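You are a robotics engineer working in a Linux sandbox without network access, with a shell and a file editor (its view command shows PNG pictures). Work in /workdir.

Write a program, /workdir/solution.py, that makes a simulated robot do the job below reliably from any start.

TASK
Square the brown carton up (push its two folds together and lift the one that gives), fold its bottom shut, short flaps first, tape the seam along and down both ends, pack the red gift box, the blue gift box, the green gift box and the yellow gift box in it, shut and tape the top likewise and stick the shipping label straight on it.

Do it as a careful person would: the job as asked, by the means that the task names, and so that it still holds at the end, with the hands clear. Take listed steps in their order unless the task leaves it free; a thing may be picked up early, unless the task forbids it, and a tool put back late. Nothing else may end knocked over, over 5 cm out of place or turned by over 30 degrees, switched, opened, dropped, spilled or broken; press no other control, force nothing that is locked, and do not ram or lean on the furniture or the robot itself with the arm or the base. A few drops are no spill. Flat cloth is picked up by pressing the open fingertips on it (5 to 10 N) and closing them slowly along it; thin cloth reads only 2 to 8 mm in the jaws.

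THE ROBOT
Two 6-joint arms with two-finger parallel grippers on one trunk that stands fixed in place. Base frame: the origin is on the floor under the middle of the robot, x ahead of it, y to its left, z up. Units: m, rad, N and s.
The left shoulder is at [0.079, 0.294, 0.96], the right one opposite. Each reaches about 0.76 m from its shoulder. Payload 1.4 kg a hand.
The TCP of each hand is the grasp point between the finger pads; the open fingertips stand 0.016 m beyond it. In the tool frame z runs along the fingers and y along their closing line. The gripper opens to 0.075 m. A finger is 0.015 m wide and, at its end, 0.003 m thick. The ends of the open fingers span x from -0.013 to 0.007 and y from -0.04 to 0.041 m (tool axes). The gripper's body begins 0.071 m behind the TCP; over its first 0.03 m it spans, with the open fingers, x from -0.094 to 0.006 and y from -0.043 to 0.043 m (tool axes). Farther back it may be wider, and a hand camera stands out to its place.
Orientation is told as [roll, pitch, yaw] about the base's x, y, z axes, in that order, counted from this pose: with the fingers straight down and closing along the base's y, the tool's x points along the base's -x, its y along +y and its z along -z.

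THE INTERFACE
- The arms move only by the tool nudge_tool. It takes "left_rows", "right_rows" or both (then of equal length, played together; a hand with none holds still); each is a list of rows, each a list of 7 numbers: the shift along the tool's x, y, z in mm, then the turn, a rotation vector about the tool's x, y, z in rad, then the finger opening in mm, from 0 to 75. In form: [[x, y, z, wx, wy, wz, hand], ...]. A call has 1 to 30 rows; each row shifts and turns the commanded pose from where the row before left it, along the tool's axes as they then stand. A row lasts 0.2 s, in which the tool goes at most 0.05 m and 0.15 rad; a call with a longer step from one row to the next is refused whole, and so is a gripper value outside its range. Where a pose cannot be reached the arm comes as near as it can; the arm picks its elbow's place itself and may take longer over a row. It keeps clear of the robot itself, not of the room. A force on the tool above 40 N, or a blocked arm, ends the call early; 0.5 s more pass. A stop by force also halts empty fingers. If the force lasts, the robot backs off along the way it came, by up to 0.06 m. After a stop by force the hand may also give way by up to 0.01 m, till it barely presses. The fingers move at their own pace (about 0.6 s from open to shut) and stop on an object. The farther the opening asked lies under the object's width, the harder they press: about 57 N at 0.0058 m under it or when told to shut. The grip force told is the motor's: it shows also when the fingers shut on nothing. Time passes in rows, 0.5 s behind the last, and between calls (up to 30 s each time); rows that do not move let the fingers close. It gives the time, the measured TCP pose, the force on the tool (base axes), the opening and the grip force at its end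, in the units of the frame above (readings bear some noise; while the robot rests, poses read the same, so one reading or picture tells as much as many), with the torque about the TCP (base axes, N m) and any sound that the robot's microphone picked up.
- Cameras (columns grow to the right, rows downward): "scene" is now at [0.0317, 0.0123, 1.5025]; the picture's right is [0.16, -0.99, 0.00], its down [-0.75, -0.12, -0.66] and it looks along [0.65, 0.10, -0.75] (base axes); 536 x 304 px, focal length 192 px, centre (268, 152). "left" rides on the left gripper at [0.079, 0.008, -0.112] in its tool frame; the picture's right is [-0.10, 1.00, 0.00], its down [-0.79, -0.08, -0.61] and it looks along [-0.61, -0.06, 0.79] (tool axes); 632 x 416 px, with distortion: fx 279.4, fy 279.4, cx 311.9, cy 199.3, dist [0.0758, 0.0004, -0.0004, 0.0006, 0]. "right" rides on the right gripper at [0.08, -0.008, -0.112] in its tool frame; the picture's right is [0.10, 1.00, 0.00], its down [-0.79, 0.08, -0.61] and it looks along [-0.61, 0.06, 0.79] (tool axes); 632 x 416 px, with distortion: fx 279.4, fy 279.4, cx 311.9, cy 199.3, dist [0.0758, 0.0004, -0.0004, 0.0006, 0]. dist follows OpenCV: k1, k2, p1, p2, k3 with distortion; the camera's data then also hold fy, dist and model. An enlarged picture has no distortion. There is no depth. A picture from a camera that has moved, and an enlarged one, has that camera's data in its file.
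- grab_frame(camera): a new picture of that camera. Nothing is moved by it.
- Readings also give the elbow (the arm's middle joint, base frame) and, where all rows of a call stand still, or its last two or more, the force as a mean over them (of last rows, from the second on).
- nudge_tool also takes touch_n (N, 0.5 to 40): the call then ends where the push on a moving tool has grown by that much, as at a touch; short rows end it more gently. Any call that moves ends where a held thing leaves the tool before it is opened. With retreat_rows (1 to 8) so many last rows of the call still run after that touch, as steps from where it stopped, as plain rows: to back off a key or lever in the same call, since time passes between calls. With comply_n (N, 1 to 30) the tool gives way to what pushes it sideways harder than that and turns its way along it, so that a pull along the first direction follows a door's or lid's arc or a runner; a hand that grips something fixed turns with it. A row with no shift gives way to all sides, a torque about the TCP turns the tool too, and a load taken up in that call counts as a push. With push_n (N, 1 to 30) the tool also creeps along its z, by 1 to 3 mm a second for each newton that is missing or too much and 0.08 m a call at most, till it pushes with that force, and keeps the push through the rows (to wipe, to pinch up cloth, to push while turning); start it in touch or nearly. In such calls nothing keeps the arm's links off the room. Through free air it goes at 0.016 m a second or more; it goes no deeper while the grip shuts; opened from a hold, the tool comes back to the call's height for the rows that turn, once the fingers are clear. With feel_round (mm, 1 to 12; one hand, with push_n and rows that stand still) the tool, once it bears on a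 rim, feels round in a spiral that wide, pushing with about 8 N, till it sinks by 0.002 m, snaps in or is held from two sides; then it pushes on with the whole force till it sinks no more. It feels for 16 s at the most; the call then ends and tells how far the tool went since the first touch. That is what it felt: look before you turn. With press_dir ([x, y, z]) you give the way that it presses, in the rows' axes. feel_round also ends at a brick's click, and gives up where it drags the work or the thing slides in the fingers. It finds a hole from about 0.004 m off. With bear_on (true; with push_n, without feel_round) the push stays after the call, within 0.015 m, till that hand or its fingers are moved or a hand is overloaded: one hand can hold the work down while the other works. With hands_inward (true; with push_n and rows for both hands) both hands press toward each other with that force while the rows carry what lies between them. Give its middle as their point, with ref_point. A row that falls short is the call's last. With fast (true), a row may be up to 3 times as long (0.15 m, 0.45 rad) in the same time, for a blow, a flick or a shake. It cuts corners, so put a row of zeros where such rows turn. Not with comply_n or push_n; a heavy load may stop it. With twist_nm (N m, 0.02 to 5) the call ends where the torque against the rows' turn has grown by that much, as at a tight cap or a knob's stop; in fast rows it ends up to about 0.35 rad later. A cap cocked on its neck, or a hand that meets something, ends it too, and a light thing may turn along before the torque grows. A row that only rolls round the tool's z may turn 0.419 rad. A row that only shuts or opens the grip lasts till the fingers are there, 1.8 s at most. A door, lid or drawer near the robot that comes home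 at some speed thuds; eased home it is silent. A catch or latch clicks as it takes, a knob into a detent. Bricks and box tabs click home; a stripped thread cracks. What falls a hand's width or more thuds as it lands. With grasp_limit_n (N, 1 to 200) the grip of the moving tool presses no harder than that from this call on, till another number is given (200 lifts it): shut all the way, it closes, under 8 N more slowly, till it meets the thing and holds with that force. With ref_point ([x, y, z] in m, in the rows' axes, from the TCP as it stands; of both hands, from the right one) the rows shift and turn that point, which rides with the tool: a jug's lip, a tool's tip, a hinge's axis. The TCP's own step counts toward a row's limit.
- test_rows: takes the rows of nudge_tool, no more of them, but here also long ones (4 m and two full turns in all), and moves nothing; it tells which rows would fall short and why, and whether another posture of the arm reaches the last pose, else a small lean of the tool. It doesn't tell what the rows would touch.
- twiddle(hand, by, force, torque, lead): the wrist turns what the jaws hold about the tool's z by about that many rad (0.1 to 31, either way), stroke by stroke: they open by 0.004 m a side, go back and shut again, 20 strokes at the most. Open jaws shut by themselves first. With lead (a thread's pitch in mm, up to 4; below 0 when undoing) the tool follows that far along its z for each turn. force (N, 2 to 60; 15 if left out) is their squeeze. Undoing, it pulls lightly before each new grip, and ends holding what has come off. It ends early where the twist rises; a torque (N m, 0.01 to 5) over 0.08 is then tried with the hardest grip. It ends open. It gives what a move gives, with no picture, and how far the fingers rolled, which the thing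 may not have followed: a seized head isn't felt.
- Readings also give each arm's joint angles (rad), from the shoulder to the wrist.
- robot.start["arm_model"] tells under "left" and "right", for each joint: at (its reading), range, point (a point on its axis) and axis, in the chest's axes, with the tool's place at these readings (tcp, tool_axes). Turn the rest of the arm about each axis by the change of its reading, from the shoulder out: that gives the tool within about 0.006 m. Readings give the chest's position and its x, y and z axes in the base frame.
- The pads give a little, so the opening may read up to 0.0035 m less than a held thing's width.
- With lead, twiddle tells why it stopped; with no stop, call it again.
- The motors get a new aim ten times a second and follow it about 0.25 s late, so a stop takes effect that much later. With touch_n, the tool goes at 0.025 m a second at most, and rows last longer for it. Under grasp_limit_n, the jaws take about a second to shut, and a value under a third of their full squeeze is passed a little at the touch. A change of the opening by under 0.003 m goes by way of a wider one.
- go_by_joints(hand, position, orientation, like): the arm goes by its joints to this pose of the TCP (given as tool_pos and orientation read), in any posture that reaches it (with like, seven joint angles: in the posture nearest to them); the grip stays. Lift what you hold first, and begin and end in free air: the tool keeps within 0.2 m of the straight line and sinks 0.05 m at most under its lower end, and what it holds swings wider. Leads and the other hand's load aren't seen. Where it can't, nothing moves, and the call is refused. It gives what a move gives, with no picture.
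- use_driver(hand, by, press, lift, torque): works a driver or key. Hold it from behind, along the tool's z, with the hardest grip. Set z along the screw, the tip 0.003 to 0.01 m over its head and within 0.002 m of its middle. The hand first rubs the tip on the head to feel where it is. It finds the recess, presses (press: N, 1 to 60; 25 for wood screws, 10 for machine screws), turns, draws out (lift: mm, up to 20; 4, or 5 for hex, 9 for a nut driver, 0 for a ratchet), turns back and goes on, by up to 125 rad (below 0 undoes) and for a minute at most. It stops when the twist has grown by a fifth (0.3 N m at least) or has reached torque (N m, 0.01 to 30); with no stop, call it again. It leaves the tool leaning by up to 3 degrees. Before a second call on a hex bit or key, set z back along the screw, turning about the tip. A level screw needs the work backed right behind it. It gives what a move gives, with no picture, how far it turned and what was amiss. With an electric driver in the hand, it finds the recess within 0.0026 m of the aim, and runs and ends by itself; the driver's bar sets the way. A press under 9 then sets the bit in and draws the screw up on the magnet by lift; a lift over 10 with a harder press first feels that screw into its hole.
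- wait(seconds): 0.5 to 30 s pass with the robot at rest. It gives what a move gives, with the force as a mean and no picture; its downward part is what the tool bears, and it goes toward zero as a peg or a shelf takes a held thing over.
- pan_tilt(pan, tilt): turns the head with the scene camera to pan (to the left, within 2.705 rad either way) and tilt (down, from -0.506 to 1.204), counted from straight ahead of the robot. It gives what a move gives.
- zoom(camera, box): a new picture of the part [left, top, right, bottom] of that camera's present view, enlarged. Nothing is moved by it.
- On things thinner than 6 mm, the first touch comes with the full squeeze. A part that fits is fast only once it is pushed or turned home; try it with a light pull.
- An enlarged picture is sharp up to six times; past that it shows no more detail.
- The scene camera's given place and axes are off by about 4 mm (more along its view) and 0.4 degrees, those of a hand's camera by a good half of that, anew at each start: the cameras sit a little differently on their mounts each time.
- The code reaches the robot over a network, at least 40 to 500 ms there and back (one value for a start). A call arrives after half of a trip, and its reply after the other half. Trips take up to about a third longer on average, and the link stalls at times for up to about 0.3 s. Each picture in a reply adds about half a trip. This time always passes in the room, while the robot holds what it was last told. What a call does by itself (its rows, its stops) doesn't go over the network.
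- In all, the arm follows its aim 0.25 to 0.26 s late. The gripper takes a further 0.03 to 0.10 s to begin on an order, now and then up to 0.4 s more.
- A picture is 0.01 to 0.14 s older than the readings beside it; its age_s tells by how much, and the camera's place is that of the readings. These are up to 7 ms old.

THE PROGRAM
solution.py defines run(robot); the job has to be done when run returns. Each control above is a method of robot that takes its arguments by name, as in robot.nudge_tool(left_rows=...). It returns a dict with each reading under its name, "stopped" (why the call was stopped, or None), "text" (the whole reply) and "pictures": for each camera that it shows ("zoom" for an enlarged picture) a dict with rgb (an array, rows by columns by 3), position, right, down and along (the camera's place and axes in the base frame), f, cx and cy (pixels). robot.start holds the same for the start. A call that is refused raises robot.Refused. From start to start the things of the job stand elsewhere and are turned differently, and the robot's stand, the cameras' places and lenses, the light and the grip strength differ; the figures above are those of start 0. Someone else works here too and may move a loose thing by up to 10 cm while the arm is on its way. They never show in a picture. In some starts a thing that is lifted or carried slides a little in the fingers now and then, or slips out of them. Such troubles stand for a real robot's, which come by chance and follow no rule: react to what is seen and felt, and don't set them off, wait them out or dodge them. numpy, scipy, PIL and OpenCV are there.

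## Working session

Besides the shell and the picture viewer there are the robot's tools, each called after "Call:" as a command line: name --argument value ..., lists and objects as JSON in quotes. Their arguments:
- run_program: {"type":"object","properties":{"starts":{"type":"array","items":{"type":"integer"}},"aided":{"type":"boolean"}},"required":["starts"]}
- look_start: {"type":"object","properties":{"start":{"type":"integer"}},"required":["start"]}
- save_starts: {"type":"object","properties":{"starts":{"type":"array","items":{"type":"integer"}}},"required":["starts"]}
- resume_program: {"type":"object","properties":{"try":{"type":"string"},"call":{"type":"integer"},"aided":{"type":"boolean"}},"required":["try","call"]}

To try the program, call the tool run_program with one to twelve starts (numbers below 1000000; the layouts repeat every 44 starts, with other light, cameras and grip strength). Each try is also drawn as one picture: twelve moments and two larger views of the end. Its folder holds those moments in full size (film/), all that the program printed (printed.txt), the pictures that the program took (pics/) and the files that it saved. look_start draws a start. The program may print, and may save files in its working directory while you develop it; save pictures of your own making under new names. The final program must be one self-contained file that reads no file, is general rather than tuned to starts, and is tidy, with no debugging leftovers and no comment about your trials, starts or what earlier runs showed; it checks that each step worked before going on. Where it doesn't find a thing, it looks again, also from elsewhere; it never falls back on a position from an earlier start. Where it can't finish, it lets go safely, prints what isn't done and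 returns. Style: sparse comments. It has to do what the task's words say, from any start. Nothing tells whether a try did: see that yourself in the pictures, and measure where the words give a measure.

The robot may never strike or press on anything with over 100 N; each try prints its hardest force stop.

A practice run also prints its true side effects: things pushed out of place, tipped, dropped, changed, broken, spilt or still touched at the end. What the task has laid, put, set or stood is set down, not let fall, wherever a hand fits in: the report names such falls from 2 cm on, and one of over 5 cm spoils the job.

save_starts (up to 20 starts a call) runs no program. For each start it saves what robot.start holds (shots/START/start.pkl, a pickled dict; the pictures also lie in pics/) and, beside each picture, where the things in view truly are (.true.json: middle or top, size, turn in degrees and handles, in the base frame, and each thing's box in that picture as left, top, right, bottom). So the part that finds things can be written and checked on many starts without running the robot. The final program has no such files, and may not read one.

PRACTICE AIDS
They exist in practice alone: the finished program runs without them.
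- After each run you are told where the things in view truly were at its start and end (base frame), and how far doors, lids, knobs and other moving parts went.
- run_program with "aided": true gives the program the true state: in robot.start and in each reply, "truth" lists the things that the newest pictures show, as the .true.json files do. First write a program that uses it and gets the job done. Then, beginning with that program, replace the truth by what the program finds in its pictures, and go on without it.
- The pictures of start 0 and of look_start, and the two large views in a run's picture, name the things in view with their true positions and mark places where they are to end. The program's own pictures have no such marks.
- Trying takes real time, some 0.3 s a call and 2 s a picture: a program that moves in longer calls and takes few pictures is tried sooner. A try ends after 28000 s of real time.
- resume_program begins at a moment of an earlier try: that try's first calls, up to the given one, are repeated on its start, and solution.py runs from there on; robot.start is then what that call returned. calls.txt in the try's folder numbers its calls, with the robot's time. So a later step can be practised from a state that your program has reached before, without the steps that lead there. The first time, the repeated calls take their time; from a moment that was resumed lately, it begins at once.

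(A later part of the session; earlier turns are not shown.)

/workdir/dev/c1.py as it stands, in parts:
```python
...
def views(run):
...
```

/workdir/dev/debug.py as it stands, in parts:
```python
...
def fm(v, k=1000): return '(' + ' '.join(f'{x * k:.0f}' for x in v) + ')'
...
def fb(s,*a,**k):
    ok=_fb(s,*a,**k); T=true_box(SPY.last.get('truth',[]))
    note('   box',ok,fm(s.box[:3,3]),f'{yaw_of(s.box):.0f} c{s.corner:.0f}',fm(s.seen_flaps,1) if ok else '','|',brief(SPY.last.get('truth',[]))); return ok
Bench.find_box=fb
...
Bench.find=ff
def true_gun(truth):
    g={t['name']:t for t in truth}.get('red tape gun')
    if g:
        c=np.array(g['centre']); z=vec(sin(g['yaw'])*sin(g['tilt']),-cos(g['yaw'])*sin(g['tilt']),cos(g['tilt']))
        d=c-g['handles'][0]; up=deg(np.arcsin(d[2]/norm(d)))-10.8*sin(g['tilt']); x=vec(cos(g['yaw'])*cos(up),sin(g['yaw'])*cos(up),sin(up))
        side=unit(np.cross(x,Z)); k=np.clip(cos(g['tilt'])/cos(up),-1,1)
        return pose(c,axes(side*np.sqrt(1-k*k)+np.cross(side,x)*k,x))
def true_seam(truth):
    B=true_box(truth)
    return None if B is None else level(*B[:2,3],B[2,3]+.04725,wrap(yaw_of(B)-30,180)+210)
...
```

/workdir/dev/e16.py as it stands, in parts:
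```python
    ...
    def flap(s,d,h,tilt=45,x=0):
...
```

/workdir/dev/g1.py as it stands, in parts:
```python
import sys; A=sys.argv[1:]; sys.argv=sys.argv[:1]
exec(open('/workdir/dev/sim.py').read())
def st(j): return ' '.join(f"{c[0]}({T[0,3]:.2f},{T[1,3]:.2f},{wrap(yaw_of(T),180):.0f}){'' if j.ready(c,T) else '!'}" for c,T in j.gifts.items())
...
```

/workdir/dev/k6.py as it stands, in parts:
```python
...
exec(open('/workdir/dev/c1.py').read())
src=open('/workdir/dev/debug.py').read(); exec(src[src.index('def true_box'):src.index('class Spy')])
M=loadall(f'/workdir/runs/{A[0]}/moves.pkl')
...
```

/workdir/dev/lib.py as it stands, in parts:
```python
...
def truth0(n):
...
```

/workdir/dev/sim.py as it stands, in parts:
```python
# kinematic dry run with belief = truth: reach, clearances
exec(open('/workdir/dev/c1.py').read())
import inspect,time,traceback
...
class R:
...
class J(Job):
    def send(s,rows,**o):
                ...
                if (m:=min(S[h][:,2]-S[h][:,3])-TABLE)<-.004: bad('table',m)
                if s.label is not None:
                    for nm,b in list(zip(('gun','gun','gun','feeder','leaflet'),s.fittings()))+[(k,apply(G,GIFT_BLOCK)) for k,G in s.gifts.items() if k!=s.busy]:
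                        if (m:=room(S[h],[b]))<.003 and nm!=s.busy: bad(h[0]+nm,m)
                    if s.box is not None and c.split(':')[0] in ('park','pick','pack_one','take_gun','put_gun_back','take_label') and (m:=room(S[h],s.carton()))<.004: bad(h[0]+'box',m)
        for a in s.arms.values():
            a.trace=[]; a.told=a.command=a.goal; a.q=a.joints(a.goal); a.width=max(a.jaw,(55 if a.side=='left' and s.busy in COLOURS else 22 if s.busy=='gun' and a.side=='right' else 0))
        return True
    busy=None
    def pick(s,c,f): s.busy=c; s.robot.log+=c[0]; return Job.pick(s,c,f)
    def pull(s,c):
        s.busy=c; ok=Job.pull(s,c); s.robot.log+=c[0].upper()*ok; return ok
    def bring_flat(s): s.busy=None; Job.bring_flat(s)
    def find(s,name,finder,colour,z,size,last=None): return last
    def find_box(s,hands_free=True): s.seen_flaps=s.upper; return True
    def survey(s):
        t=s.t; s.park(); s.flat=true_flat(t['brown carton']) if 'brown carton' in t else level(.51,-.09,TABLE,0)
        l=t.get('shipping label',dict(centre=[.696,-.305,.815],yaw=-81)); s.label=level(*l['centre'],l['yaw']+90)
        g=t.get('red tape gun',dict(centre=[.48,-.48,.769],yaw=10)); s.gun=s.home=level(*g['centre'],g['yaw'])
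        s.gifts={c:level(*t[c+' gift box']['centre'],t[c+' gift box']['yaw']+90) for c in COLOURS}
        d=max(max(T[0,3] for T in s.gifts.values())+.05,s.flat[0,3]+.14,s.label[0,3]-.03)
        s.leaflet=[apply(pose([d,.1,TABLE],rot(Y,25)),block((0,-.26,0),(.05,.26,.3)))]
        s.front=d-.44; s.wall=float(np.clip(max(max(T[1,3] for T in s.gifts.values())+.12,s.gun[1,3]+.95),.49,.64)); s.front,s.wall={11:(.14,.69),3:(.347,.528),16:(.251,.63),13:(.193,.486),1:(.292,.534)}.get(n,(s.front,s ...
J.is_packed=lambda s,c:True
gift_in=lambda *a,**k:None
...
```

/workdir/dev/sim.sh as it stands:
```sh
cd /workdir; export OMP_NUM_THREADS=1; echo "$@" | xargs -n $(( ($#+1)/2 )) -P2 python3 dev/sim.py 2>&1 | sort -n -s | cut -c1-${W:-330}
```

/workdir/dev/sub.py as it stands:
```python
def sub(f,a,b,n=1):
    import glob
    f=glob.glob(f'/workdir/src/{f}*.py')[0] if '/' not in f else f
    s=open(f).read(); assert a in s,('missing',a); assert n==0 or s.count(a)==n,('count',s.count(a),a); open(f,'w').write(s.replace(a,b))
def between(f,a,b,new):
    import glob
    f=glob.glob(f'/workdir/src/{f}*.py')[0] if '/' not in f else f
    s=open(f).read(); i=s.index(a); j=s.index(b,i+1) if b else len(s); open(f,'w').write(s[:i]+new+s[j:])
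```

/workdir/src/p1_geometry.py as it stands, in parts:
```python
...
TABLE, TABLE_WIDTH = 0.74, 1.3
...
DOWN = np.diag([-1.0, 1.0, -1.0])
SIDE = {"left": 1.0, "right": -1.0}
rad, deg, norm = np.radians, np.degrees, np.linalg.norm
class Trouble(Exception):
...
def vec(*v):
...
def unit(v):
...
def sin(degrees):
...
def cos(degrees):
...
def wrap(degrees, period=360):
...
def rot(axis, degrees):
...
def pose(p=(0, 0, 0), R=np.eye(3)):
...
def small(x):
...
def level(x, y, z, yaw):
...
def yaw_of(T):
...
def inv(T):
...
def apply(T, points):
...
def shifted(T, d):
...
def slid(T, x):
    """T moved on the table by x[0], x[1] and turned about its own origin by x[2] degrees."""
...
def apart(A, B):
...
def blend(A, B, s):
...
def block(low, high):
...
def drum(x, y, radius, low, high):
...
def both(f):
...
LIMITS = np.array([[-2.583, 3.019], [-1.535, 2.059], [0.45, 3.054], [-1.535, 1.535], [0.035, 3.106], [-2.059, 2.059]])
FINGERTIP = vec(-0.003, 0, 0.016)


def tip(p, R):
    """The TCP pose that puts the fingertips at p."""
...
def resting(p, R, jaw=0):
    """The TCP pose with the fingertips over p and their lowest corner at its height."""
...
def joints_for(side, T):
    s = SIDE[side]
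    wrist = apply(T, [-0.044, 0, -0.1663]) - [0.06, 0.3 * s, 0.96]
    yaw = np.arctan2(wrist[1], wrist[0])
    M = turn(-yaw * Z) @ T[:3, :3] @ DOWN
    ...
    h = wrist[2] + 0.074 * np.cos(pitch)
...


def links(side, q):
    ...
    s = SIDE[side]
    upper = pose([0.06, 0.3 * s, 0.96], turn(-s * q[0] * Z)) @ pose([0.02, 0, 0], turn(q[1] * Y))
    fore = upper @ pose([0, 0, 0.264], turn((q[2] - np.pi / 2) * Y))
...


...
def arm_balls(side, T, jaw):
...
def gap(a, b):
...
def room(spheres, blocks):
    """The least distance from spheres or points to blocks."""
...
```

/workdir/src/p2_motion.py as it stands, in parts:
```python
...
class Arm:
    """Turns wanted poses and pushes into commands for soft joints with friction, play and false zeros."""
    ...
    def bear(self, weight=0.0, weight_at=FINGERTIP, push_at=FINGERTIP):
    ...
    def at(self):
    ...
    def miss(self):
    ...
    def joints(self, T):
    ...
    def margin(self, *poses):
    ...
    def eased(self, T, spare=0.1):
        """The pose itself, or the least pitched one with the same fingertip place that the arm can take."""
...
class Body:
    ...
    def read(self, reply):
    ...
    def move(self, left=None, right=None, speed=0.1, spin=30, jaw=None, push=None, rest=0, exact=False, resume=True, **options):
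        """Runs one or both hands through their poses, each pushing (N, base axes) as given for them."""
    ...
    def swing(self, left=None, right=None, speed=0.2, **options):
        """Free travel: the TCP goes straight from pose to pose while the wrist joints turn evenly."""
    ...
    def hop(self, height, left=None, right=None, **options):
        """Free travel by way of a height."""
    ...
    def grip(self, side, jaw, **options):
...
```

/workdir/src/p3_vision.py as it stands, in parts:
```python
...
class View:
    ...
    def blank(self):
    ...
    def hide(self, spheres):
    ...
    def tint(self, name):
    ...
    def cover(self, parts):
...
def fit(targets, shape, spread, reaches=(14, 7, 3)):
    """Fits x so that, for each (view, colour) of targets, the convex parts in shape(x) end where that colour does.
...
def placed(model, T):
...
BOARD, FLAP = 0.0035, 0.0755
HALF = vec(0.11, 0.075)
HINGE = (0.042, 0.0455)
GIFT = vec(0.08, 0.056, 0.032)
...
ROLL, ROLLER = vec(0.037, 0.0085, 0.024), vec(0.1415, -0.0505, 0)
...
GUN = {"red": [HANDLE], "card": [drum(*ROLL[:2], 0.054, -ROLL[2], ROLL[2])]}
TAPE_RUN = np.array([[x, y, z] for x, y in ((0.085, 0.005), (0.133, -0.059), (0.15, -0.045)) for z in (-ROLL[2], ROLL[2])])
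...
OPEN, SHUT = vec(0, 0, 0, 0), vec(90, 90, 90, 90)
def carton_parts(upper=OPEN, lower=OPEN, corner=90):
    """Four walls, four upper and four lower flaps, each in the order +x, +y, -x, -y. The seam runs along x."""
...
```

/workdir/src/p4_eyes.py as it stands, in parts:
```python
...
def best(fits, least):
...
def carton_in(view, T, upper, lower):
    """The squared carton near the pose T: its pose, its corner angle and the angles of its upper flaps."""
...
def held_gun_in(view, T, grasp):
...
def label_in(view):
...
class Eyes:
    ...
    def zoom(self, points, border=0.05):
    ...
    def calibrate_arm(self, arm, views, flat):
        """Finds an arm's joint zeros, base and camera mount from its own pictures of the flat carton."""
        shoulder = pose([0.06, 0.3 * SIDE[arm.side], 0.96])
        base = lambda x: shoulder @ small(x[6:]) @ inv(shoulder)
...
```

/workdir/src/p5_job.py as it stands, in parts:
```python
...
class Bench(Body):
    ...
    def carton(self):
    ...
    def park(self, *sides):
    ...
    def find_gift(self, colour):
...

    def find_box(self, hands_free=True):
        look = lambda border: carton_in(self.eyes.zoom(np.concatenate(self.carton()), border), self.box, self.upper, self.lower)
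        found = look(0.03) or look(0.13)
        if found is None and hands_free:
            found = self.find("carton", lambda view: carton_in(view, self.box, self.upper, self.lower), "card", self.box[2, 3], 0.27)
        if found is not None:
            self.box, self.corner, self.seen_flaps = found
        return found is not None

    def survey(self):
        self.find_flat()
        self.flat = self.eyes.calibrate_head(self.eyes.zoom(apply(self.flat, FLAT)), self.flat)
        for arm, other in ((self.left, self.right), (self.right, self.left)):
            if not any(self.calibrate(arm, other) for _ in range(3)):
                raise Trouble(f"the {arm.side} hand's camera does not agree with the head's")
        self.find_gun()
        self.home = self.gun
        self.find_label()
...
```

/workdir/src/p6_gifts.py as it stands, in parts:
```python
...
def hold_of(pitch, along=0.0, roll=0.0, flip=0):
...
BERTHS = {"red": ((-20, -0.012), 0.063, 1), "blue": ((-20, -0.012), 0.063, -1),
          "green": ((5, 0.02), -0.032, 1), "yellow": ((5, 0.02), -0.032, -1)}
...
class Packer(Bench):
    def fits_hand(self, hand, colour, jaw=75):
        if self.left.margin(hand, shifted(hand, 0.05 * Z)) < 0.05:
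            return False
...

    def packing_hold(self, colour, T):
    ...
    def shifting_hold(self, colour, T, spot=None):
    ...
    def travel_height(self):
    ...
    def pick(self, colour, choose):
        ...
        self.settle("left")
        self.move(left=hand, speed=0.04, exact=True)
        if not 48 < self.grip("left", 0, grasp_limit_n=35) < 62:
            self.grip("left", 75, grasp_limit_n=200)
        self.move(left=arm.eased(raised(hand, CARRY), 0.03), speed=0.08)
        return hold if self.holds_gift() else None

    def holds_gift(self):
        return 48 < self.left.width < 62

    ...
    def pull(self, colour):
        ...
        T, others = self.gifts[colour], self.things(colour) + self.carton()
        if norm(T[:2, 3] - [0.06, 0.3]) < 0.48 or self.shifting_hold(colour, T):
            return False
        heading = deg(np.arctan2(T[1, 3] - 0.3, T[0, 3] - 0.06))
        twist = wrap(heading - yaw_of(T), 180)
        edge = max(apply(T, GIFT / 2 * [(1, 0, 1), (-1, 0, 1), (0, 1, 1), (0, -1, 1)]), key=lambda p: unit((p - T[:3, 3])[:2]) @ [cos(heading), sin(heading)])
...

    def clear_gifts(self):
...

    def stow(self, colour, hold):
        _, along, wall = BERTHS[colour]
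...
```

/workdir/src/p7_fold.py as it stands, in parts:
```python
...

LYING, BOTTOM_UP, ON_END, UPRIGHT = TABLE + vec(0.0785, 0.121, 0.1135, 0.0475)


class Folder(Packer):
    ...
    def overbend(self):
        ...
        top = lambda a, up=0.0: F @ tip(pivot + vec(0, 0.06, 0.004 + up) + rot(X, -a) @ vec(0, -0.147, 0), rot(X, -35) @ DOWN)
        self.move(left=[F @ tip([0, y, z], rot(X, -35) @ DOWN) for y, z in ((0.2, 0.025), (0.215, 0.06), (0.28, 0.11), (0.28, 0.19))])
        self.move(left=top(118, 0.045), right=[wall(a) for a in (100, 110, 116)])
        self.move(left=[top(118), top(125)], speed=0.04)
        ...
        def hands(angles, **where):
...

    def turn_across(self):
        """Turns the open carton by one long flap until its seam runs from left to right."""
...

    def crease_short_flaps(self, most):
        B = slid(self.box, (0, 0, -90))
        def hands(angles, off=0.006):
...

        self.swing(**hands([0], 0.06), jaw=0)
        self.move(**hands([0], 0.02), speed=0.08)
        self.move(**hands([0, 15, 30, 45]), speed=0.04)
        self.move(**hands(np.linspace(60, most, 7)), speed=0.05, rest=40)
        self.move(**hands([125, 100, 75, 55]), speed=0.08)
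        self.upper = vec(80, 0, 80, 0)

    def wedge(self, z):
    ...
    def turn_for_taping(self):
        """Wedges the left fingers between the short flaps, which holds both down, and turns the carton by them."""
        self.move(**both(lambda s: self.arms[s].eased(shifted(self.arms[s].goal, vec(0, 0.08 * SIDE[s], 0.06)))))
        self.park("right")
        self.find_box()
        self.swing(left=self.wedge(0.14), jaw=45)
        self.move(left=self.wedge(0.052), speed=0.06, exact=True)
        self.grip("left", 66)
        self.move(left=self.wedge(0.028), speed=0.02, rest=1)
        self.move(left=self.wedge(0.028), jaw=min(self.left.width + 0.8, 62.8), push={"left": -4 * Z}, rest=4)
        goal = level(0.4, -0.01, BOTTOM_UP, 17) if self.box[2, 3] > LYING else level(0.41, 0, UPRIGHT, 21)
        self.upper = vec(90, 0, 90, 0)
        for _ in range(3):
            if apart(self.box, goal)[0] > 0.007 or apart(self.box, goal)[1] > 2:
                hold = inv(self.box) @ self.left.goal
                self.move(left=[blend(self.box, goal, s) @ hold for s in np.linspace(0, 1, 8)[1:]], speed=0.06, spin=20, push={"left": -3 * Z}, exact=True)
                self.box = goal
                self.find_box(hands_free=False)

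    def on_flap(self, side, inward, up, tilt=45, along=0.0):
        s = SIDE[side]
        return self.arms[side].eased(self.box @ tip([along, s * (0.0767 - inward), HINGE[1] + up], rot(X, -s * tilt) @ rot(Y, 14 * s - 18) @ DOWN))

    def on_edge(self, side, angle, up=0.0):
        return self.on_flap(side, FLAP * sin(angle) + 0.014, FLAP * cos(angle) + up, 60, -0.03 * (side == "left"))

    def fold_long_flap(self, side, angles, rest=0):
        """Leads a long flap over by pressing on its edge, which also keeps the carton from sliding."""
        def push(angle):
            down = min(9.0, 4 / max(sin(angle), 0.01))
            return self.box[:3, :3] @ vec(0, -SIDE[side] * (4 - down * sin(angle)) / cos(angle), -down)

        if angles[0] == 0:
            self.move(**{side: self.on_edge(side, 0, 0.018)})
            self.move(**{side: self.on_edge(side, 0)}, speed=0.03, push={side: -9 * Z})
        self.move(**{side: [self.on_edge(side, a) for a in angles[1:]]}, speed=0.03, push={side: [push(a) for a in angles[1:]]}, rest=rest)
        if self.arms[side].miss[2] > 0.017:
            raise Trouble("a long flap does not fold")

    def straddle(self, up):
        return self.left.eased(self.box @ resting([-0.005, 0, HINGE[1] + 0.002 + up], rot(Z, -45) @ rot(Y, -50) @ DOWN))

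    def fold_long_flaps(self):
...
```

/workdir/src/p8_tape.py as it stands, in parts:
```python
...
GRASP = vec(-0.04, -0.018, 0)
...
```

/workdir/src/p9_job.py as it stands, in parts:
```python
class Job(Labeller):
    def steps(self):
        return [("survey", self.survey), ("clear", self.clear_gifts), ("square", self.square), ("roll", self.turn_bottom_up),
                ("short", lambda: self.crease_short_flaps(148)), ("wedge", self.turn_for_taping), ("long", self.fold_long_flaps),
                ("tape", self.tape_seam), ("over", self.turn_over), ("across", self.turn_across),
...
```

```bash
cd /workdir && python3 - <<'EOF'
exec(open('dev/sub.py').read())
# ---- bench
between('p5','    def find_box(','    def survey(','''    def find_box(self, hands_free=True):
        look = lambda border: carton_in(self.eyes.zoom(np.concatenate(self.carton()), border), self.box, self.upper, self.lower)
        found = look(0.03) or look(0.13)
        if found is None and hands_free:
            found = self.find("carton", lambda view: carton_in(view, self.box, self.upper, self.lower), "card", self.box[2, 3], 0.27)
        if found is not None:
            self.box, self.corner, flaps = found
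            self.upper = np.where(self.upper < 60, flaps, self.upper)
        return found is not None

    def confirm_box(self):
        """A last look, with the hands already near."""
        found = carton_in(self.eyes.zoom(np.concatenate(self.carton()), 0.1), self.box, self.upper, self.lower)
        if found is not None and np.max(np.divide(apart(found[0], self.box), (0.016, 8))) > 1:
            raise Trouble("the carton is no longer where it was")

''')
# ---- gifts
sub('p6','''        if self.left.margin(hand, shifted(hand, 0.05 * Z)) < 0.05:''','''        if self.left.margin(hand, shifted(hand, 0.05 * Z + 0.01 * unit(hand[:3, 3] - SHOULDER["left"]))) < 0.05:''')
sub('p1','''FINGERTIP = vec(-0.003, 0, 0.016)
''','''SHOULDER = both(lambda side: vec(0.06, 0.3 * SIDE[side], 0.96))
FINGERTIP = vec(-0.003, 0, 0.016)
''')
sub('p1','- [0.06, 0.3 * s, 0.96]','- SHOULDER[side]')
sub('p1','pose([0.06, 0.3 * s, 0.96], turn','pose(SHOULDER[side], turn')
sub('p4','pose([0.06, 0.3 * SIDE[arm.side], 0.96])','pose(SHOULDER[arm.side])')
sub('p6','''        if norm(T[:2, 3] - [0.06, 0.3]) < 0.48 or self.shifting_hold(colour, T):
            return False
        heading = deg(np.arctan2(T[1, 3] - 0.3, T[0, 3] - 0.06))
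''','''        x, y, _ = T[:3, 3] - SHOULDER["left"]
        if np.hypot(x, y) < 0.48 or self.shifting_hold(colour, T):
            return False
        heading = deg(np.arctan2(y, x))
''')
sub('p6','''        self.move(left=hand, speed=0.04, exact=True)
        if not 48 < self.grip("left", 0, grasp_limit_n=35) < 62:
''','''        self.move(left=hand, speed=0.04, exact=True)
        self.picked_at = hand
        self.grip("left", 0, grasp_limit_n=35)
        if not self.holds_gift():
''')
sub('p6','return 48 < self.left.width < 62','return self.left.jaw < 48 < self.left.width < 62')
between('p6','    def stow(',None,'''    def floor(self):
        return level(*self.box[:2, 3], TABLE + 2 * BOARD + GIFT[2] / 2, wrap(yaw_of(self.box) + 90, 180) - 90)

    def stow(self, colour, hold):
        """Sets the held gift box down in its berth. Tells whether it was held that far and stayed there."""
        _, along, wall = BERTHS[colour]
        hand = lambda share, up: self.floor() @ pose([along, share * wall * 0.04, up], rot(X, share * wall * 12)) @ hold_of(*hold[:2])
        over, within = (self.left.eased(hand(0, up), 0.05) for up in (0.19, 0.12))
        self.left.bear(1.5)
        self.hop(self.travel_height(), left=over, speed=0.15, exact=True)
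        self.confirm_box()
        if self.holds_gift():
            self.move(left=[within, hand(0.3, 0.08)], speed=0.06)
        for share in (1, 1.12, 1.24) if self.holds_gift() else ():
            self.move(left=hand(share, 0.048), speed=0.04, exact=True)
            self.move(left=hand(share, 0.008), speed=0.03, exact=True)
            if self.left.miss[2] < 0.009:
                break
        self.left.bear()
        if set_down := self.holds_gift():
            self.send({"left": [[0.0] * 6 + [jaw] for jaw in (50.0, 54.0, 58.0, 62.0)]})
            self.move(left=self.left.goal @ pose(-0.03 * Z), speed=0.04, jaw=62)
            self.move(left=[hand(0.3, 0.065), within], jaw=40)
            if self.holds_gift():
                raise Trouble(f"the {colour} gift box stays in the fingers")
        self.hop(self.travel_height(), left=over, jaw=75, grasp_limit_n=200)
        return set_down

    def seen_inside(self, colour):
        self.hop(self.travel_height(), left=self.left.eased(self.floor() @ tip([0, 0, 0.19], DOWN)), jaw=75, rest=2)
        view = self.eyes.look("left")
        inside = view.cover([apply(self.box, block((-0.105, -0.07, -0.02), (0.105, 0.07, 0.02)))])
        return np.sum(view.tint("whole faint " + colour) & inside) > 300

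    def pack(self, colour):
        for _ in range(6):
            self.park()
            self.find_box()
            if not self.packing_hold(colour, self.find_gift(colour)):
                self.clear_gifts()
            hold = self.pick(colour, lambda T: self.packing_hold(colour, T))
            if hold and (self.stow(colour, hold) or self.seen_inside(colour)):
                del self.gifts[colour]
                return
        raise Trouble(f"the {colour} gift box does not go into the carton")
''')
# ---- folding
sub('p7','''LYING, BOTTOM_UP, ON_END, UPRIGHT = TABLE + vec(0.0785, 0.121, 0.1135, 0.0475)
''','''LYING, BOTTOM_UP, UPRIGHT = TABLE + vec(0.0785, 0.121, 0.0475)
LONG_FLAP = {"left": 1, "right": 3}
EDGE_HOLD = {"left": -0.03, "right": 0.085}
''')
sub('p7','''        self.move(left=[F @ tip([0, y, z], rot(X, -35) @ DOWN) for y, z in ((0.2, 0.025), (0.215, 0.06), (0.28, 0.11), (0.28, 0.19))])
''','''        way_round = ((0.2, 0.025), (0.215, 0.06), (0.28, 0.11), (0.28, 0.19))
        self.move(left=[self.left.eased(F @ tip([0, y, z], rot(X, -35) @ DOWN), 0.03) for y, z in way_round])
''')
between('p7','    def turn_across(','    def crease_short_flaps(','''    def turn_box(self, goal):
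        """Turns and slides the carton by a long flap. As that yields sideways, it is drawn along itself where possible."""
        for least in (1, 1.5, 2, 2):
            start = self.box
            if np.max(np.divide(apart(start, goal), (0.012, 4))) < least:
                return
            hinge = pose([0, HALF[1] + BOARD / 2, HINGE[1]], rot(X, self.upper[LONG_FLAP["left"]]))
            hold, above = (hinge @ tip([0, 0, FLAP + up], rot(Y, -38) @ DOWN) for up in (-0.024, 0.03))
            ways = np.array([start[:3, 0], goal[:3, 0]])
            first, last = ways * np.linalg.lstsq(ways.T, (goal - start)[:3, 3:], rcond=0.3)[0]
            path = [blend(shifted(start, first), shifted(goal, -last), s) for s in np.linspace(0, 1, 9)] + [goal]
            self.hop((start @ above)[2, 3], right=start @ above, jaw=45, exact=True)
            self.confirm_box()
            self.move(right=start @ hold, speed=0.05, exact=True)
            self.grip("right", 0)
            self.move(right=[T @ hold for T in path], speed=0.06, spin=20, exact=True)
            self.box = goal
            self.grip("right", 45)
            self.move(right=goal @ above)
            self.park()
            self.find_box()

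    def turn_across(self):
        self.turn_box(level(np.clip(self.front + 0.06, 0.38, 0.41), 0.055, self.box[2, 3], 90))

    def turn_along(self):
        self.turn_box(level(0.4, -0.01, BOTTOM_UP, 17) if self.box[2, 3] > LYING else level(0.41, 0, UPRIGHT, 21))

''')
sub('p7','''        self.swing(**hands([0], 0.06), jaw=0)
''','''        self.swing(**hands([0], 0.06), jaw=0)
        self.confirm_box()
''')
between('p7','''        self.upper = vec(80, 0, 80, 0)
''',None,'''        self.move(**both(lambda s: self.arms[s].eased(shifted(self.arms[s].goal, vec(0, 0.08 * SIDE[s], 0.06)))))
        self.upper = np.maximum(self.upper, (78, -90, 78, -90))
        self.park()
        self.find_box()

    def on_flap(self, side, inward, up, tilt=45, along=0.0):
        s = SIDE[side]
        return self.arms[side].eased(self.box @ tip([along, s * (0.0767 - inward), HINGE[1] + up], rot(X, -s * tilt) @ rot(Y, 14 * s - 18) @ DOWN))

    def beside_flap(self, side):
        return self.on_flap(side, -0.04, 0.1, 60, EDGE_HOLD[side])

    def on_edge(self, side, angle, up=0.0):
        return self.on_flap(side, FLAP * sin(angle) + 0.014, FLAP * cos(angle) + up, 60, EDGE_HOLD[side])

    def fold_long_flap(self, side, end, rest=0):
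        """Leads a long flap over by pressing on its edge, which also keeps the carton from sliding."""
        def push(angle):
            down = min(9.0, 4 / max(sin(angle), 0.01))
            return self.box[:3, :3] @ vec(0, -SIDE[side] * (4 - down * sin(angle)) / cos(angle), -down)

        arm, start = self.arms[side], self.upper[LONG_FLAP[side]]
        if not arm.push.any():
            self.move(**{side: self.on_edge(side, start, 0.018)})
            self.move(**{side: self.on_edge(side, start)}, speed=0.03, push={side: push(start) * Z})
        angles = np.linspace(start, end, 2 + int(abs(end - start) / 10))[1:]
        self.move(**{side: [self.on_edge(side, a) for a in angles]}, speed=0.03, push={side: [push(a) for a in angles]}, rest=rest)
        if not -0.02 < arm.miss[2] < 0.017:
            raise Trouble("a long flap does not fold")
        self.bend(side, end)

    def bend(self, side, angle):
        self.upper = np.where(np.arange(4) == LONG_FLAP[side], angle, self.upper)

    def crease_long_flap(self, side):
        self.fold_long_flap(side, 87, rest=20)
        self.move(**{side: [self.on_edge(side, 65), self.on_edge(side, 45, 0.015)]}, speed=0.08)
        self.bend(side, 48)

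    def start_long_flap(self):
        """The left fingers lie across both short flaps and keep them down until the right long flap is over them."""
        bar = lambda y, up: self.left.eased(self.box @ tip([0.056, y, HINGE[0] - 0.012 + up], rot(Z, 6) @ rot(Y, -38) @ rot(Z, 180) @ DOWN), 0.03)
        self.swing(left=bar(0.02, 0.115), right=self.beside_flap("right"), jaw=0, exact=True)
        self.confirm_box()
        self.move(left=[bar(0.02, 0.035), bar(0.032, 0)], speed=0.04, exact=True)
        self.fold_long_flap("right", 44)
        self.move(left=[bar(0.026, 0.035), bar(0.026, 0.115)], speed=0.06)
        self.swing(left=[bar(0.14, 0.125), self.beside_flap("left")])

    def straddle(self, up):
        return self.left.eased(self.box @ resting([-0.005, 0, HINGE[1] + 0.002 + up], rot(Z, -45) @ rot(Y, -50) @ DOWN))

    def hold_shut(self):
        """Presses both long flaps down with the open left fingers, which stay there."""
        self.swing(left=self.straddle(0.07), jaw=75)
        self.move(left=self.straddle(0), speed=0.04, push={"left": -10 * Z}, rest=2)

    def fold_long_flaps(self):
        if self.upper[LONG_FLAP["right"]] < 35:
            self.start_long_flap()
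        else:
            self.swing(**both(self.beside_flap), jaw=0)
        self.crease_long_flap("right")
        self.move(right=self.on_flap("right", 0.04, 0.06, along=0.055), speed=0.08)
        self.move(right=[self.on_flap("right", *at, along=0.055) for at in ((0.037, 0.03), (0.043, 0.005))], speed=0.04, push={"right": [-2 * Z, -7 * Z]})
        self.upper = np.maximum(self.upper, (90, -90, 90, 90))
        self.find_box(hands_free=False)
        self.crease_long_flap("left")
        self.hold_shut()
        self.swing(right=[self.on_flap("right", 0, 0.06), self.on_flap("right", -0.1, 0.06)])
        self.upper = SHUT
        self.park("right")
        if not self.find_box(hands_free=False) or abs(self.left.miss[2]) > 0.012:
            raise Trouble("the flaps do not lie flat")
''')
sub('p9','self.turn_for_taping','self.turn_along',2)
sub('/workdir/dev/debug.py',"fm(s.seen_flaps,1) if ok else ''","fm(s.upper,1) if ok else ''")
sub('/workdir/dev/sim.py',"J.is_packed=lambda s,c:True","J.confirm_box=lambda s:None")
sub('/workdir/dev/sim.py',"    busy=None\n","    busy=None\n    def holds_gift(s): return s.left.jaw==0\n")
EOF
cat dev/lib.py | head -20; SKIP=clear W=900 bash dev/sim.sh 0 2 3 11 16 18
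```

```text
import glob,pickle,json,os,sys
for _f in sorted(glob.glob('/workdir/src/p*.py')): exec(compile(open(_f).read(),_f,'exec'))
np.set_printoptions(precision=4, suppress=True, linewidth=170)
def stack(ims,cols):
    h=max(i.shape[0] for i in ims); w=max(i.shape[1] for i in ims); rows=(len(ims)+cols-1)//cols
    M=np.zeros((rows*h,cols*w,3),np.uint8)
    for k,i in enumerate(ims): M[k//cols*h:k//cols*h+i.shape[0],k%cols*w:k%cols*w+i.shape[1]]=i
    return M
def loadall(f):
    out=[]
    with open(f,'rb') as h:
        while True:
            try: out.append(pickle.load(h))
            except EOFError: return out
def truth0(n):
    T={}
    for f in glob.glob(f'/workdir/shots/{n}/pics/*.true.json'):
        for t in json.load(open(f))['things']: T[t['name']]=t
    return T
def draw(v,parts=None,k=1,text=None,hid=True):
0 [ 0.42 -0.07] rbgy 902s 320c cpu8  fold_long_flap:210/arms-2 start_long_flap:230/arms1 take_label:18/rfeeder-8 take_label:20/rfeeder2
2 [ 0.42 -0.  ] rbgy 885s 316c cpu7  fold_long_flap:210/arms-2 start_long_flap:230/arms1 roll:121/lyellow-1 roll:122/lyellow-5 roll:123/lyellow-3 roll:124/lyellow-1 take_label:18/rfeeder-8 take_label:20/rfeeder2
3 [ 0.42 -0.07] rbgy 903s 321c cpu8  fold_long_flap:210/arms-2 start_long_flap:230/arms1 take_label:18/rfeeder-8 take_label:20/rfeeder2
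11 [0.37 0.08] byrbgy 958s 350c cpu8  raise_fold:46/table-18 raise_fold:48/table-16 raise_fold:50/table-17 raise_fold:51/table-17 raise_fold:54/table-17 lift:40/table-17 overbend:64/table-11 fold_long_flap:210/arms-2 start_long_flap:230/arms1 fly_roller:95/Gfit-4 run_roller:84/Gfit-2 take_label:16/rbox-20 take_label:18/rbox-21 take_label:18/rfeeder-8 take_label:20/rfeeder2 take_label:20/rbox-21
16 [0.39 0.09] rbgyrbgy 1035s 387c cpu9  park:30/wall-116 raise_fold:46/table-18 raise_fold:46/rgun2 raise_fold:48/table-16 raise_fold:50/table-16 raise_fold:51/table-17 raise_fold:54/table-17 lift:40/table-17 overbend:64/table-11 fold_long_flap:210/arms-2 start_long_flap:230/arms1 roll:121/rgun-5 roll:122/rgun-8 roll:123/rgun-6 roll:124/rgun-8 take_label:16/rgun1 take_label:18/rfeeder-8 take_label:20/rfeeder2
18 [ 0.42 -0.07] rbgy 914s 326c cpu8  park:30/wall-58 fold_long_flap:210/arms-2 start_long_flap:230/arms1 take_label:16/rgun-1 take_label:18/rfeeder-8 take_label:20/rfeeder2
```

```bash
cd /workdir && cat > dev/k7.py <<'EOF'
import sys; sys.argv=sys.argv[:1]
exec(open('/workdir/dev/sim.py').read())
n=11; r=R(n); r.log=''; j=J(r); j.t=truth0(n); j.survey()
F=j.place
for s,T in (('left',F@tip([0,.203,0],rot(X,-35)@DOWN)),('right',F@tip([0,-.207,0.002],rot(X,30)@DOWN))):
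    S=arm_balls(s,T,0); k=np.argmin(S[:,2]-S[:,3]); print(s,k,len(S),S[k],joints_for(s,T),j.arms[s].margin(T))
j.box=level(.4,-.01,BOTTOM_UP,17)
bar = lambda y, up: j.left.eased(j.box @ tip([0.056, y, HINGE[0] - 0.012 + up], rot(Z, 6) @ rot(Y, -38) @ rot(Z, 180) @ DOWN), 0.03)
for a in (30,36,40,44,48):
    A,B=arm_balls('left',bar(.032,0),0),arm_balls('right',j.on_edge('right',a),0)
    D=norm(A[:,None,:3]-B[:,:3],axis=-1)-A[:,3:]-B[:,3]; i,k=np.unravel_index(D.argmin(),D.shape); print(a,D.min(),i,k,apply(inv(j.box),A[i,:3]),A[i,3],apply(inv(j.box),B[k,:3]),B[k,3], room(A,[apply(j.box,carton_parts(vec(90,0,90,a))[7])]), room(A,[apply(j.box,carton_parts(vec(90,0,90,a))[5])]))
EOF
python3 dev/k7.py
```

```text
left 30 64 [0.365  0.2875 0.7429 0.005 ] [-0.2445  0.7735  1.8703  0.6657  0.9806 -0.2956] 0.5640000000000003
right 14 64 [ 0.365  -0.1312  0.7453  0.005 ] [0.2291 0.6833 1.9899 0.338  1.0622 0.263 ] 0.5640000000000003
30 0.00621459005556535 48 10 [-0.0722 -0.0233  0.1572] 0.046 [-0.0653 -0.0885  0.1384] 0.016 0.0025801186756755703 0.0034533578897791434
36 0.0013531162687893117 48 10 [-0.0722 -0.0233  0.1572] 0.046 [-0.0653 -0.0819  0.1341] 0.016 0.004681659766619911 0.0034533578897791434
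40 -0.0011303274736122193 48 10 [-0.0722 -0.0233  0.1572] 0.046 [-0.0653 -0.0778  0.1308] 0.016 0.004860357095052996 0.0034533578897791434
44 -0.0029003871066310347 48 10 [-0.0722 -0.0233  0.1572] 0.046 [-0.0653 -0.0738  0.1273] 0.016 0.0017995644838857024 0.0034533578897791434
48 -0.0038829325030948214 48 10 [-0.0722 -0.0233  0.1572] 0.046 [-0.0653 -0.0702  0.1235] 0.016 -0.0024699985433158447 0.0034533578897791434
```

```bash
cd /workdir && cat > dev/k7.py <<'EOF'
import sys; sys.argv=sys.argv[:1]
exec(open('/workdir/dev/sim.py').read())
n=11; r=R(n); r.log=''; j=J(r); j.t=truth0(n); j.survey()
for p,tilt in ((-32,60),(-26,60),(-20,60),(-14,60),(-20,65),(-26,65)):
  out=[]
  for B in (level(.4,-.01,BOTTOM_UP,17),level(.41,0,UPRIGHT,21)):
    m,g,ml=9,9,9
    for d in itertools.product((-.015,.015),(-.015,.015),(-5,5)):
        j.box=slid(B,d)
        bar = lambda y, up: j.box @ tip([0.056, y, HINGE[0] - 0.012 + up], rot(Z, max(0,22-yaw_of(j.box))) @ rot(Y, -38) @ rot(Z, 180) @ DOWN)
        f=lambda inward,up: j.box @ tip([.085, -(0.0767 - inward), HINGE[1] + up], rot(X, tilt) @ rot(Y, p) @ DOWN)
        e=lambda a,up=0: f(FLAP*sin(a)+.014,FLAP*cos(a)+up)
        m=min(m,j.right.margin(f(-.04,.1),e(0,.018),*[e(a) for a in range(0,90,10)]))
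        ml=min(ml,j.left.margin(bar(.02,.115),bar(.032,0),bar(.14,.125)))
        g=min(g,*[gap(arm_balls('left',bar(y,u),0),arm_balls('right',j.right.eased(e(42)),0)) for y,u in ((.032,0),(.026,.035))])
    out.append((round(m,2),round(ml,2),round(g*1000)))
  print(p,tilt,out)
EOF
python3 dev/k7.py; sed -i 's/if (m:=min(S\[h\]\[:,2\]-S\[h\]\[:,3\])-TABLE)<-.004: bad(.table.,m)/if (m:=min(S[h][:,2]-S[h][:,3])-TABLE)<-.004 and not c.startswith(("raise","lift","overb")): bad("table",m)/' dev/sim.py
```

```text
-32 60 [(np.float64(0.5), np.float64(-0.12), -11), (np.float64(0.48), np.float64(-0.15), -2)]
-26 60 [(np.float64(0.36), np.float64(-0.12), -1), (np.float64(0.28), np.float64(-0.15), 8)]
-20 60 [(np.float64(-0.21), np.float64(-0.12), 11), (np.float64(-0.21), np.float64(-0.15), 21)]
-14 60 [(np.float64(-0.23), np.float64(-0.12), 25), (np.float64(-0.21), np.float64(-0.15), 35)]
-20 65 [(np.float64(-0.21), np.float64(-0.12), 16), (np.float64(-0.21), np.float64(-0.15), 26)]
-26 65 [(np.float64(0.39), np.float64(-0.12), 4), (np.float64(0.29), np.float64(-0.15), 13)]
```

```bash
cd /workdir && cat > dev/k7.py <<'EOF'
import sys; sys.argv=sys.argv[:1]
exec(open('/workdir/dev/sim.py').read())
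n=11; r=R(n); r.log=''; j=J(r); j.t=truth0(n); j.survey()
for B in (level(.4,-.01,BOTTOM_UP,17),level(.41,0,UPRIGHT,21)):
  def worst(f,arm):
    o=[]
    for d in itertools.product((-.015,.015),(-.015,.015),(-5,5)):
        j.box=slid(B,d); o.append((arm.margin(f()),tuple(arm.joints(f()).round(2))))
    m=min(o); return f'{m[0]:.2f} {np.array(m[1])}'
  bar = lambda y, up: j.box @ tip([0.056, y, HINGE[0] - 0.012 + up], rot(Z, max(0,22-yaw_of(j.box))) @ rot(Y, -38) @ rot(Z, 180) @ DOWN)
  for a in ((.02,.115),(.02,.035),(.032,0),(.14,.125)): print(a,worst(lambda:bar(*a),j.left))
  for p in (-26,-20):
    f=lambda inward,up: j.box @ tip([.085, -(0.0767 - inward), HINGE[1] + up], rot(X, 60) @ rot(Y, p) @ DOWN)
    e=lambda a,up=0: f(FLAP*sin(a)+.014,FLAP*cos(a)+up)
    print(p,worst(lambda:f(-.04,.1),j.right),*[worst(lambda:e(a),j.right) for a in (0,40,87)],sep='\n   ')
EOF
python3 dev/k7.py
```

```text
(0.02, 0.115) 0.08 [ 0.86  0.46  1.35  1.09  2.19 -1.97]
(0.02, 0.035) 0.08 [ 0.86  0.51  1.6   0.79  2.19 -1.97]
(0.032, 0) 0.07 [ 0.85  0.55  1.68  0.66  2.19 -1.99]
(0.14, 0.125) -0.12 [ 0.68  0.08  1.81  0.89  2.14 -2.18]
-26
   0.36 [0.07 0.86 0.81 1.09 0.51 0.18]
   0.52 [0.18 0.72 1.17 0.7  0.55 0.37]
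   0.57 [0.28 0.67 1.35 0.45 0.61 0.52]
   0.61 [0.34 0.72 1.5  0.19 0.65 0.59]
-20
   -0.21 [0.08 1.16 0.24 1.57 0.5  0.  ]
   0.38 [0.18 0.9  0.83 1.06 0.52 0.2 ]
   0.53 [0.28 0.8  1.09 0.75 0.56 0.37]
   0.56 [0.33 0.82 1.29 0.46 0.59 0.46]
(0.02, 0.115) 0.04 [ 0.83  0.52  1.56  0.79  2.19 -2.01]
(0.02, 0.035) 0.04 [ 0.83  0.64  1.71  0.52  2.19 -2.01]
(0.032, 0) 0.03 [ 0.82  0.68  1.81  0.38  2.18 -2.03]
(0.14, 0.125) -0.15 [ 0.66  0.11  2.08  0.58  2.13 -2.21]
-26
   0.28 [0.11 1.06 0.73 1.03 0.49 0.11]
   0.50 [0.21 0.92 1.11 0.63 0.53 0.3 ]
   0.55 [0.3  0.87 1.3  0.36 0.58 0.45]
   0.58 [0.36 0.95 1.4  0.12 0.61 0.53]
-20
   -0.21 [ 0.12  1.31  0.24  1.48  0.49 -0.07]
   0.26 [0.27 1.12 0.71 0.94 0.53 0.23]
   0.51 [0.3  1.   1.01 0.7  0.54 0.3 ]
   0.53 [0.35 1.05 1.16 0.43 0.57 0.38]
```

```bash
cd /workdir && python3 - <<'EOF'
exec(open('dev/sub.py').read())
sub('p7','''EDGE_HOLD = {"left": -0.03, "right": 0.085}
''','''EDGE_HOLD = {"left": -0.03, "right": 0.082}
FLAP_PITCH = {"left": -4, "right": -22}
''')
sub('p7','rot(Y, 14 * s - 18)','rot(Y, FLAP_PITCH[side])')
sub('p7','''        bar = lambda y, up: self.left.eased(self.box @ tip([0.056, y, HINGE[0] - 0.012 + up], rot(Z, 6) @ rot(Y, -38) @ rot(Z, 180) @ DOWN), 0.03)
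''','''        R = rot(Z, np.clip(23 - yaw_of(self.box), 0, 10)) @ rot(Y, -38) @ rot(Z, 180) @ DOWN
        bar = lambda y, up: self.box @ tip([0.056, y, HINGE[0] - 0.012 + up], R)
''')
sub('p7','''        self.swing(left=[bar(0.14, 0.125), self.beside_flap("left")])
''','''        self.swing(left=[self.on_flap("left", -0.04, 0.11, 10), self.beside_flap("left")])
''')
sub('p7','self.fold_long_flap("right", 44)','self.fold_long_flap("right", 42)')
EOF
STOP=long2 SKIP=clear W=900 bash dev/sim.sh 0 16
```

```text
Traceback (most recent call last):
  File "/workdir/dev/sim.py", line 61, in <module>
    if name==os.environ.get("STOP"): r.log+=" "+str([c for c in COLOURS if not j.ready(c,j.gifts[c])]); break
                                                                                         ~~~~~~~^^^
KeyError: 'red'
Traceback (most recent call last):
  File "/workdir/dev/sim.py", line 61, in <module>
    if name==os.environ.get("STOP"): r.log+=" "+str([c for c in COLOURS if not j.ready(c,j.gifts[c])]); break
                                                                                         ~~~~~~~^^^
KeyError: 'red'
```

```bash
cd /workdir && sed -i 's/for c in COLOURS if not j.ready/for c in j.gifts if not j.ready/' dev/sim.py && STOP=long2 SKIP=clear W=900 bash dev/sim.sh 0 16; cat > dev/c14.py <<'EOF'
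exec(open('/workdir/dev/c1.py').read())
import time
src=open('/workdir/dev/debug.py').read(); exec(src[src.index('def true_gun'):src.index('def true_seam')])
model = {"red": GUN["red"], "card": GUN["card"], "tape": GUN["card"] + [drum(*ROLLER[:2], 0.0125, -ROLL[2], ROLL[2]), TAPE_RUN]}
def f(view,T):
    moved = lambda x: T @ pose(GRASP) @ small(x) @ pose(-GRASP)
    x, share = fit([(view, name) for name in model], lambda x: placed(model, moved(x)), vec(0.002, 0.001, 0.003, 0.01, 0.04, 0.007), (16, 12, 7, 3))
    return moved(x),share
for run in sys.argv[1:]:
  for v in views(run):
    if v.rec['by'].startswith('see_gun'):
        G=true_gun(v.rec['truth'])
        if G is None: continue
        a=Arm.__new__(Arm); a.__dict__=v.rec['arms']['left']; v.hidden=v.blank(); v.hide(arm_balls('left',a.at,a.width))
        a.__dict__=v.rec['arms']['right']; T0=a.at@inv(tip(GRASP-.02*Z,rot(Y,-22)@DOWN))
        out=[]
        for ang in (-18,-12,-6,0,6,12,18):
            T,s=f(v,T0@pose(GRASP,rot(Y,ang))@pose(-GRASP)); out.append(f'{s:.2f}/{norm(apply(T,ROLLER)-apply(G,ROLLER))*1000:2.0f}')
        print(run,v.rec['call'],f'{norm(apply(T0,ROLLER)-apply(G,ROLLER))*1000:.0f}',*out)
EOF
python3 dev/c14.py 047_start0 047_start3 & python3 dev/c14.py 047_start5 047_start11 > /tmp/o; wait; cat /tmp/o
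```

```text
0 [ 0.42 -0.07] rbgy [] 702s 241c cpu7  
16 [0.39 0.09] rbgyrbgy [] 836s 308c cpu8  park:30/wall-116 raise_fold:47/rgun2 start_long_flap:232/arms11 roll:122/rgun-5 roll:123/rgun-8 roll:124/rgun-6 roll:125/rgun-8
047_start0 159 7 0.09/60 0.13/34 0.19/23 0.38/ 5 0.38/ 5 0.21/34 0.16/56
047_start0 170 4 0.10/58 0.22/30 0.21/21 0.35/ 5 0.18/14 0.18/34 0.17/56
047_start0 176 2 0.18/49 0.23/35 0.30/19 0.41/ 4 0.28/21 0.28/32 0.14/53
047_start0 186 2 0.17/48 0.16/36 0.20/23 0.42/ 4 0.26/11 0.22/25 0.11/51
047_start3 195 10 0.17/52 0.23/29 0.32/23 0.46/ 9 0.34/19 0.18/43 0.16/62
047_start3 206 11 0.14/49 0.23/28 0.18/20 0.39/10 0.23/23 0.19/42 0.14/59
047_start3 212 8 0.23/48 0.26/29 0.23/14 0.45/ 9 0.31/18 0.20/39 0.16/59
047_start3 222 9 0.12/50 0.15/32 0.16/24 0.31/ 8 0.11/17 0.05/42 0.07/61
047_start5 211 6 0.20/52 0.20/33 0.38/15 0.41/ 6 0.31/14 0.15/44 0.15/61
047_start5 222 9 0.14/49 0.24/24 0.38/ 8 0.39/ 5 0.28/19 0.16/52 0.13/66
047_start5 228 7 0.20/46 0.25/25 0.34/ 7 0.42/ 5 0.30/19 0.15/47 0.13/64
047_start5 238 6 0.07/50 0.16/29 0.14/21 0.24/ 5 0.33/ 3 0.08/48 0.08/62
047_start11 191 46 0.33/ 9 0.32/ 8 0.14/29 0.11/48 0.10/69 0.09/83 0.05/102
047_start11 202 46 0.30/10 0.32/ 8 0.15/27 0.09/47 0.10/67 0.14/85 0.08/102
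047_start11 208 46 0.42/ 9 0.42/ 9 0.24/24 0.14/44 0.12/62 0.13/82 0.09/101
047_start11 218 47 0.42/11 0.39/10 0.25/17 0.13/46 0.11/64 0.06/88 0.09/104
```

```bash
cd /workdir && python3 - <<'EOF'
exec(open('dev/sub.py').read())
between('p4','def held_gun_in(','def label_in(','''def held_gun_in(view, T, grasp):
    """The gun near the pose T. It may have slid between the pads or turned about them."""
    model = {"red": GUN["red"], "card": GUN["card"], "tape": GUN["card"] + [drum(*ROLLER[:2], 0.0125, -ROLL[2], ROLL[2]), TAPE_RUN]}

    def tried(angle):
        moved = lambda x: T @ pose(grasp, rot(Y, angle)) @ small(x) @ pose(-grasp)
        x, share = fit([(view, name) for name in model], lambda x: placed(model, moved(x)), vec(0.004, 0.001, 0.003, 0.01, 0.04, 0.007), (16, 12, 7, 3))
        return moved(x), share - 0.002 * abs(angle)

    return best(map(tried, range(-16, 17, 4)), 0.2)


''')
EOF
cat > dev/c14.py <<'EOF'
exec(open('/workdir/dev/c1.py').read())
import time
src=open('/workdir/dev/debug.py').read(); exec(src[src.index('def true_gun'):src.index('def true_seam')])
for run in sys.argv[1:]:
  for v in views(run):
    if v.rec['by'].startswith('see_gun'):
        G=true_gun(v.rec['truth'])
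        if G is None: continue
        a=Arm.__new__(Arm); a.__dict__=v.rec['arms']['left']; v.hidden=v.blank(); v.hide(arm_balls('left',a.at,a.width))
        a.__dict__=v.rec['arms']['right']; T0=a.at@inv(tip(GRASP-.02*Z,rot(Y,-7 if run.endswith('11') else -22)@DOWN))
        out=[]; t=time.time()
        for ang,dx in ((0,0),(10,0),(0,.01),(-6,-.01)):
            T=held_gun_in(v,T0@pose(GRASP+dx*X,rot(Y,ang))@pose(-GRASP),GRASP); out.append('None' if T is None else str(((apply(T,ROLLER)-apply(G,ROLLER))*1000).round().astype(int)))
        print(run,v.rec['call'],*out,f'{(time.time()-t)/4:.1f}s')
EOF
export OMP_NUM_THREADS=1; python3 dev/c14.py 047_start0 047_start3 & python3 dev/c14.py 047_start5 047_start11 > /tmp/o; wait; cat /tmp/o
```

```text
047_start0 159 [3 2 2] [4 0 2] [10 -3 -5] [-1 -1  9] 0.6s
047_start0 170 [ 4 -2  0] [ 3 -1  2] [ 7 -5 -4] [-1 -2 12] 0.6s
047_start0 176 [-2  1  1] [ 0 -2  1] [ 0  7 -3] [-6  0  8] 0.6s
047_start0 186 [-1 -4  0] [-1 -4  0] [ 1 -3 -2] [-5 -3  3] 0.7s
047_start3 195 [ 0 -4  7] [ 0 -5  7] [ 3 -2  3] [-5 -4 14] 0.6s
047_start3 206 [-4 -4  7] [-4 -5  7] [-2 -4  2] [-8 -5 17] 0.6s
047_start3 212 [-2 -8  7] [-5 -3  8] [ 1 -6  1] [-7 -5 12] 0.6s
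047_start3 222 [-3 -7  2] [-3 -6  2] [ 3 -9 -3] None 0.8s
047_start5 211 [0 1 4] [ 1 -3  4] [5 0 0] [-3 -4 10] 0.5s
047_start5 222 [-1 -4  2] [-2  0  3] [ 1 -1 -2] [-6 -1 13] 0.6s
047_start5 228 [-5 -2  3] [-5 -2  3] [ 0 -3 -5] [-8 -2  7] 0.6s
047_start5 238 [-2 -3 -1] [-6  0  1] [ 6 -7 -8] [-12  -3   6] 0.7s
047_start11 191 [-4 -4 10] [-5 -2 11] [ 1 -2  1] [-11  -4  20] 0.5s
047_start11 202 [ -3 -11  10] [-6  0 10] [ 2 -9  0] [ -6 -17  22] 0.5s
047_start11 208 [-7 -5  6] [-8 -4  6] [-4 -4  0] [-13  -6  15] 0.6s
047_start11 218 [-9 -7  4] [-8 -7  4] [-4 -8 -1] [-15  -6  10] 0.7s
```

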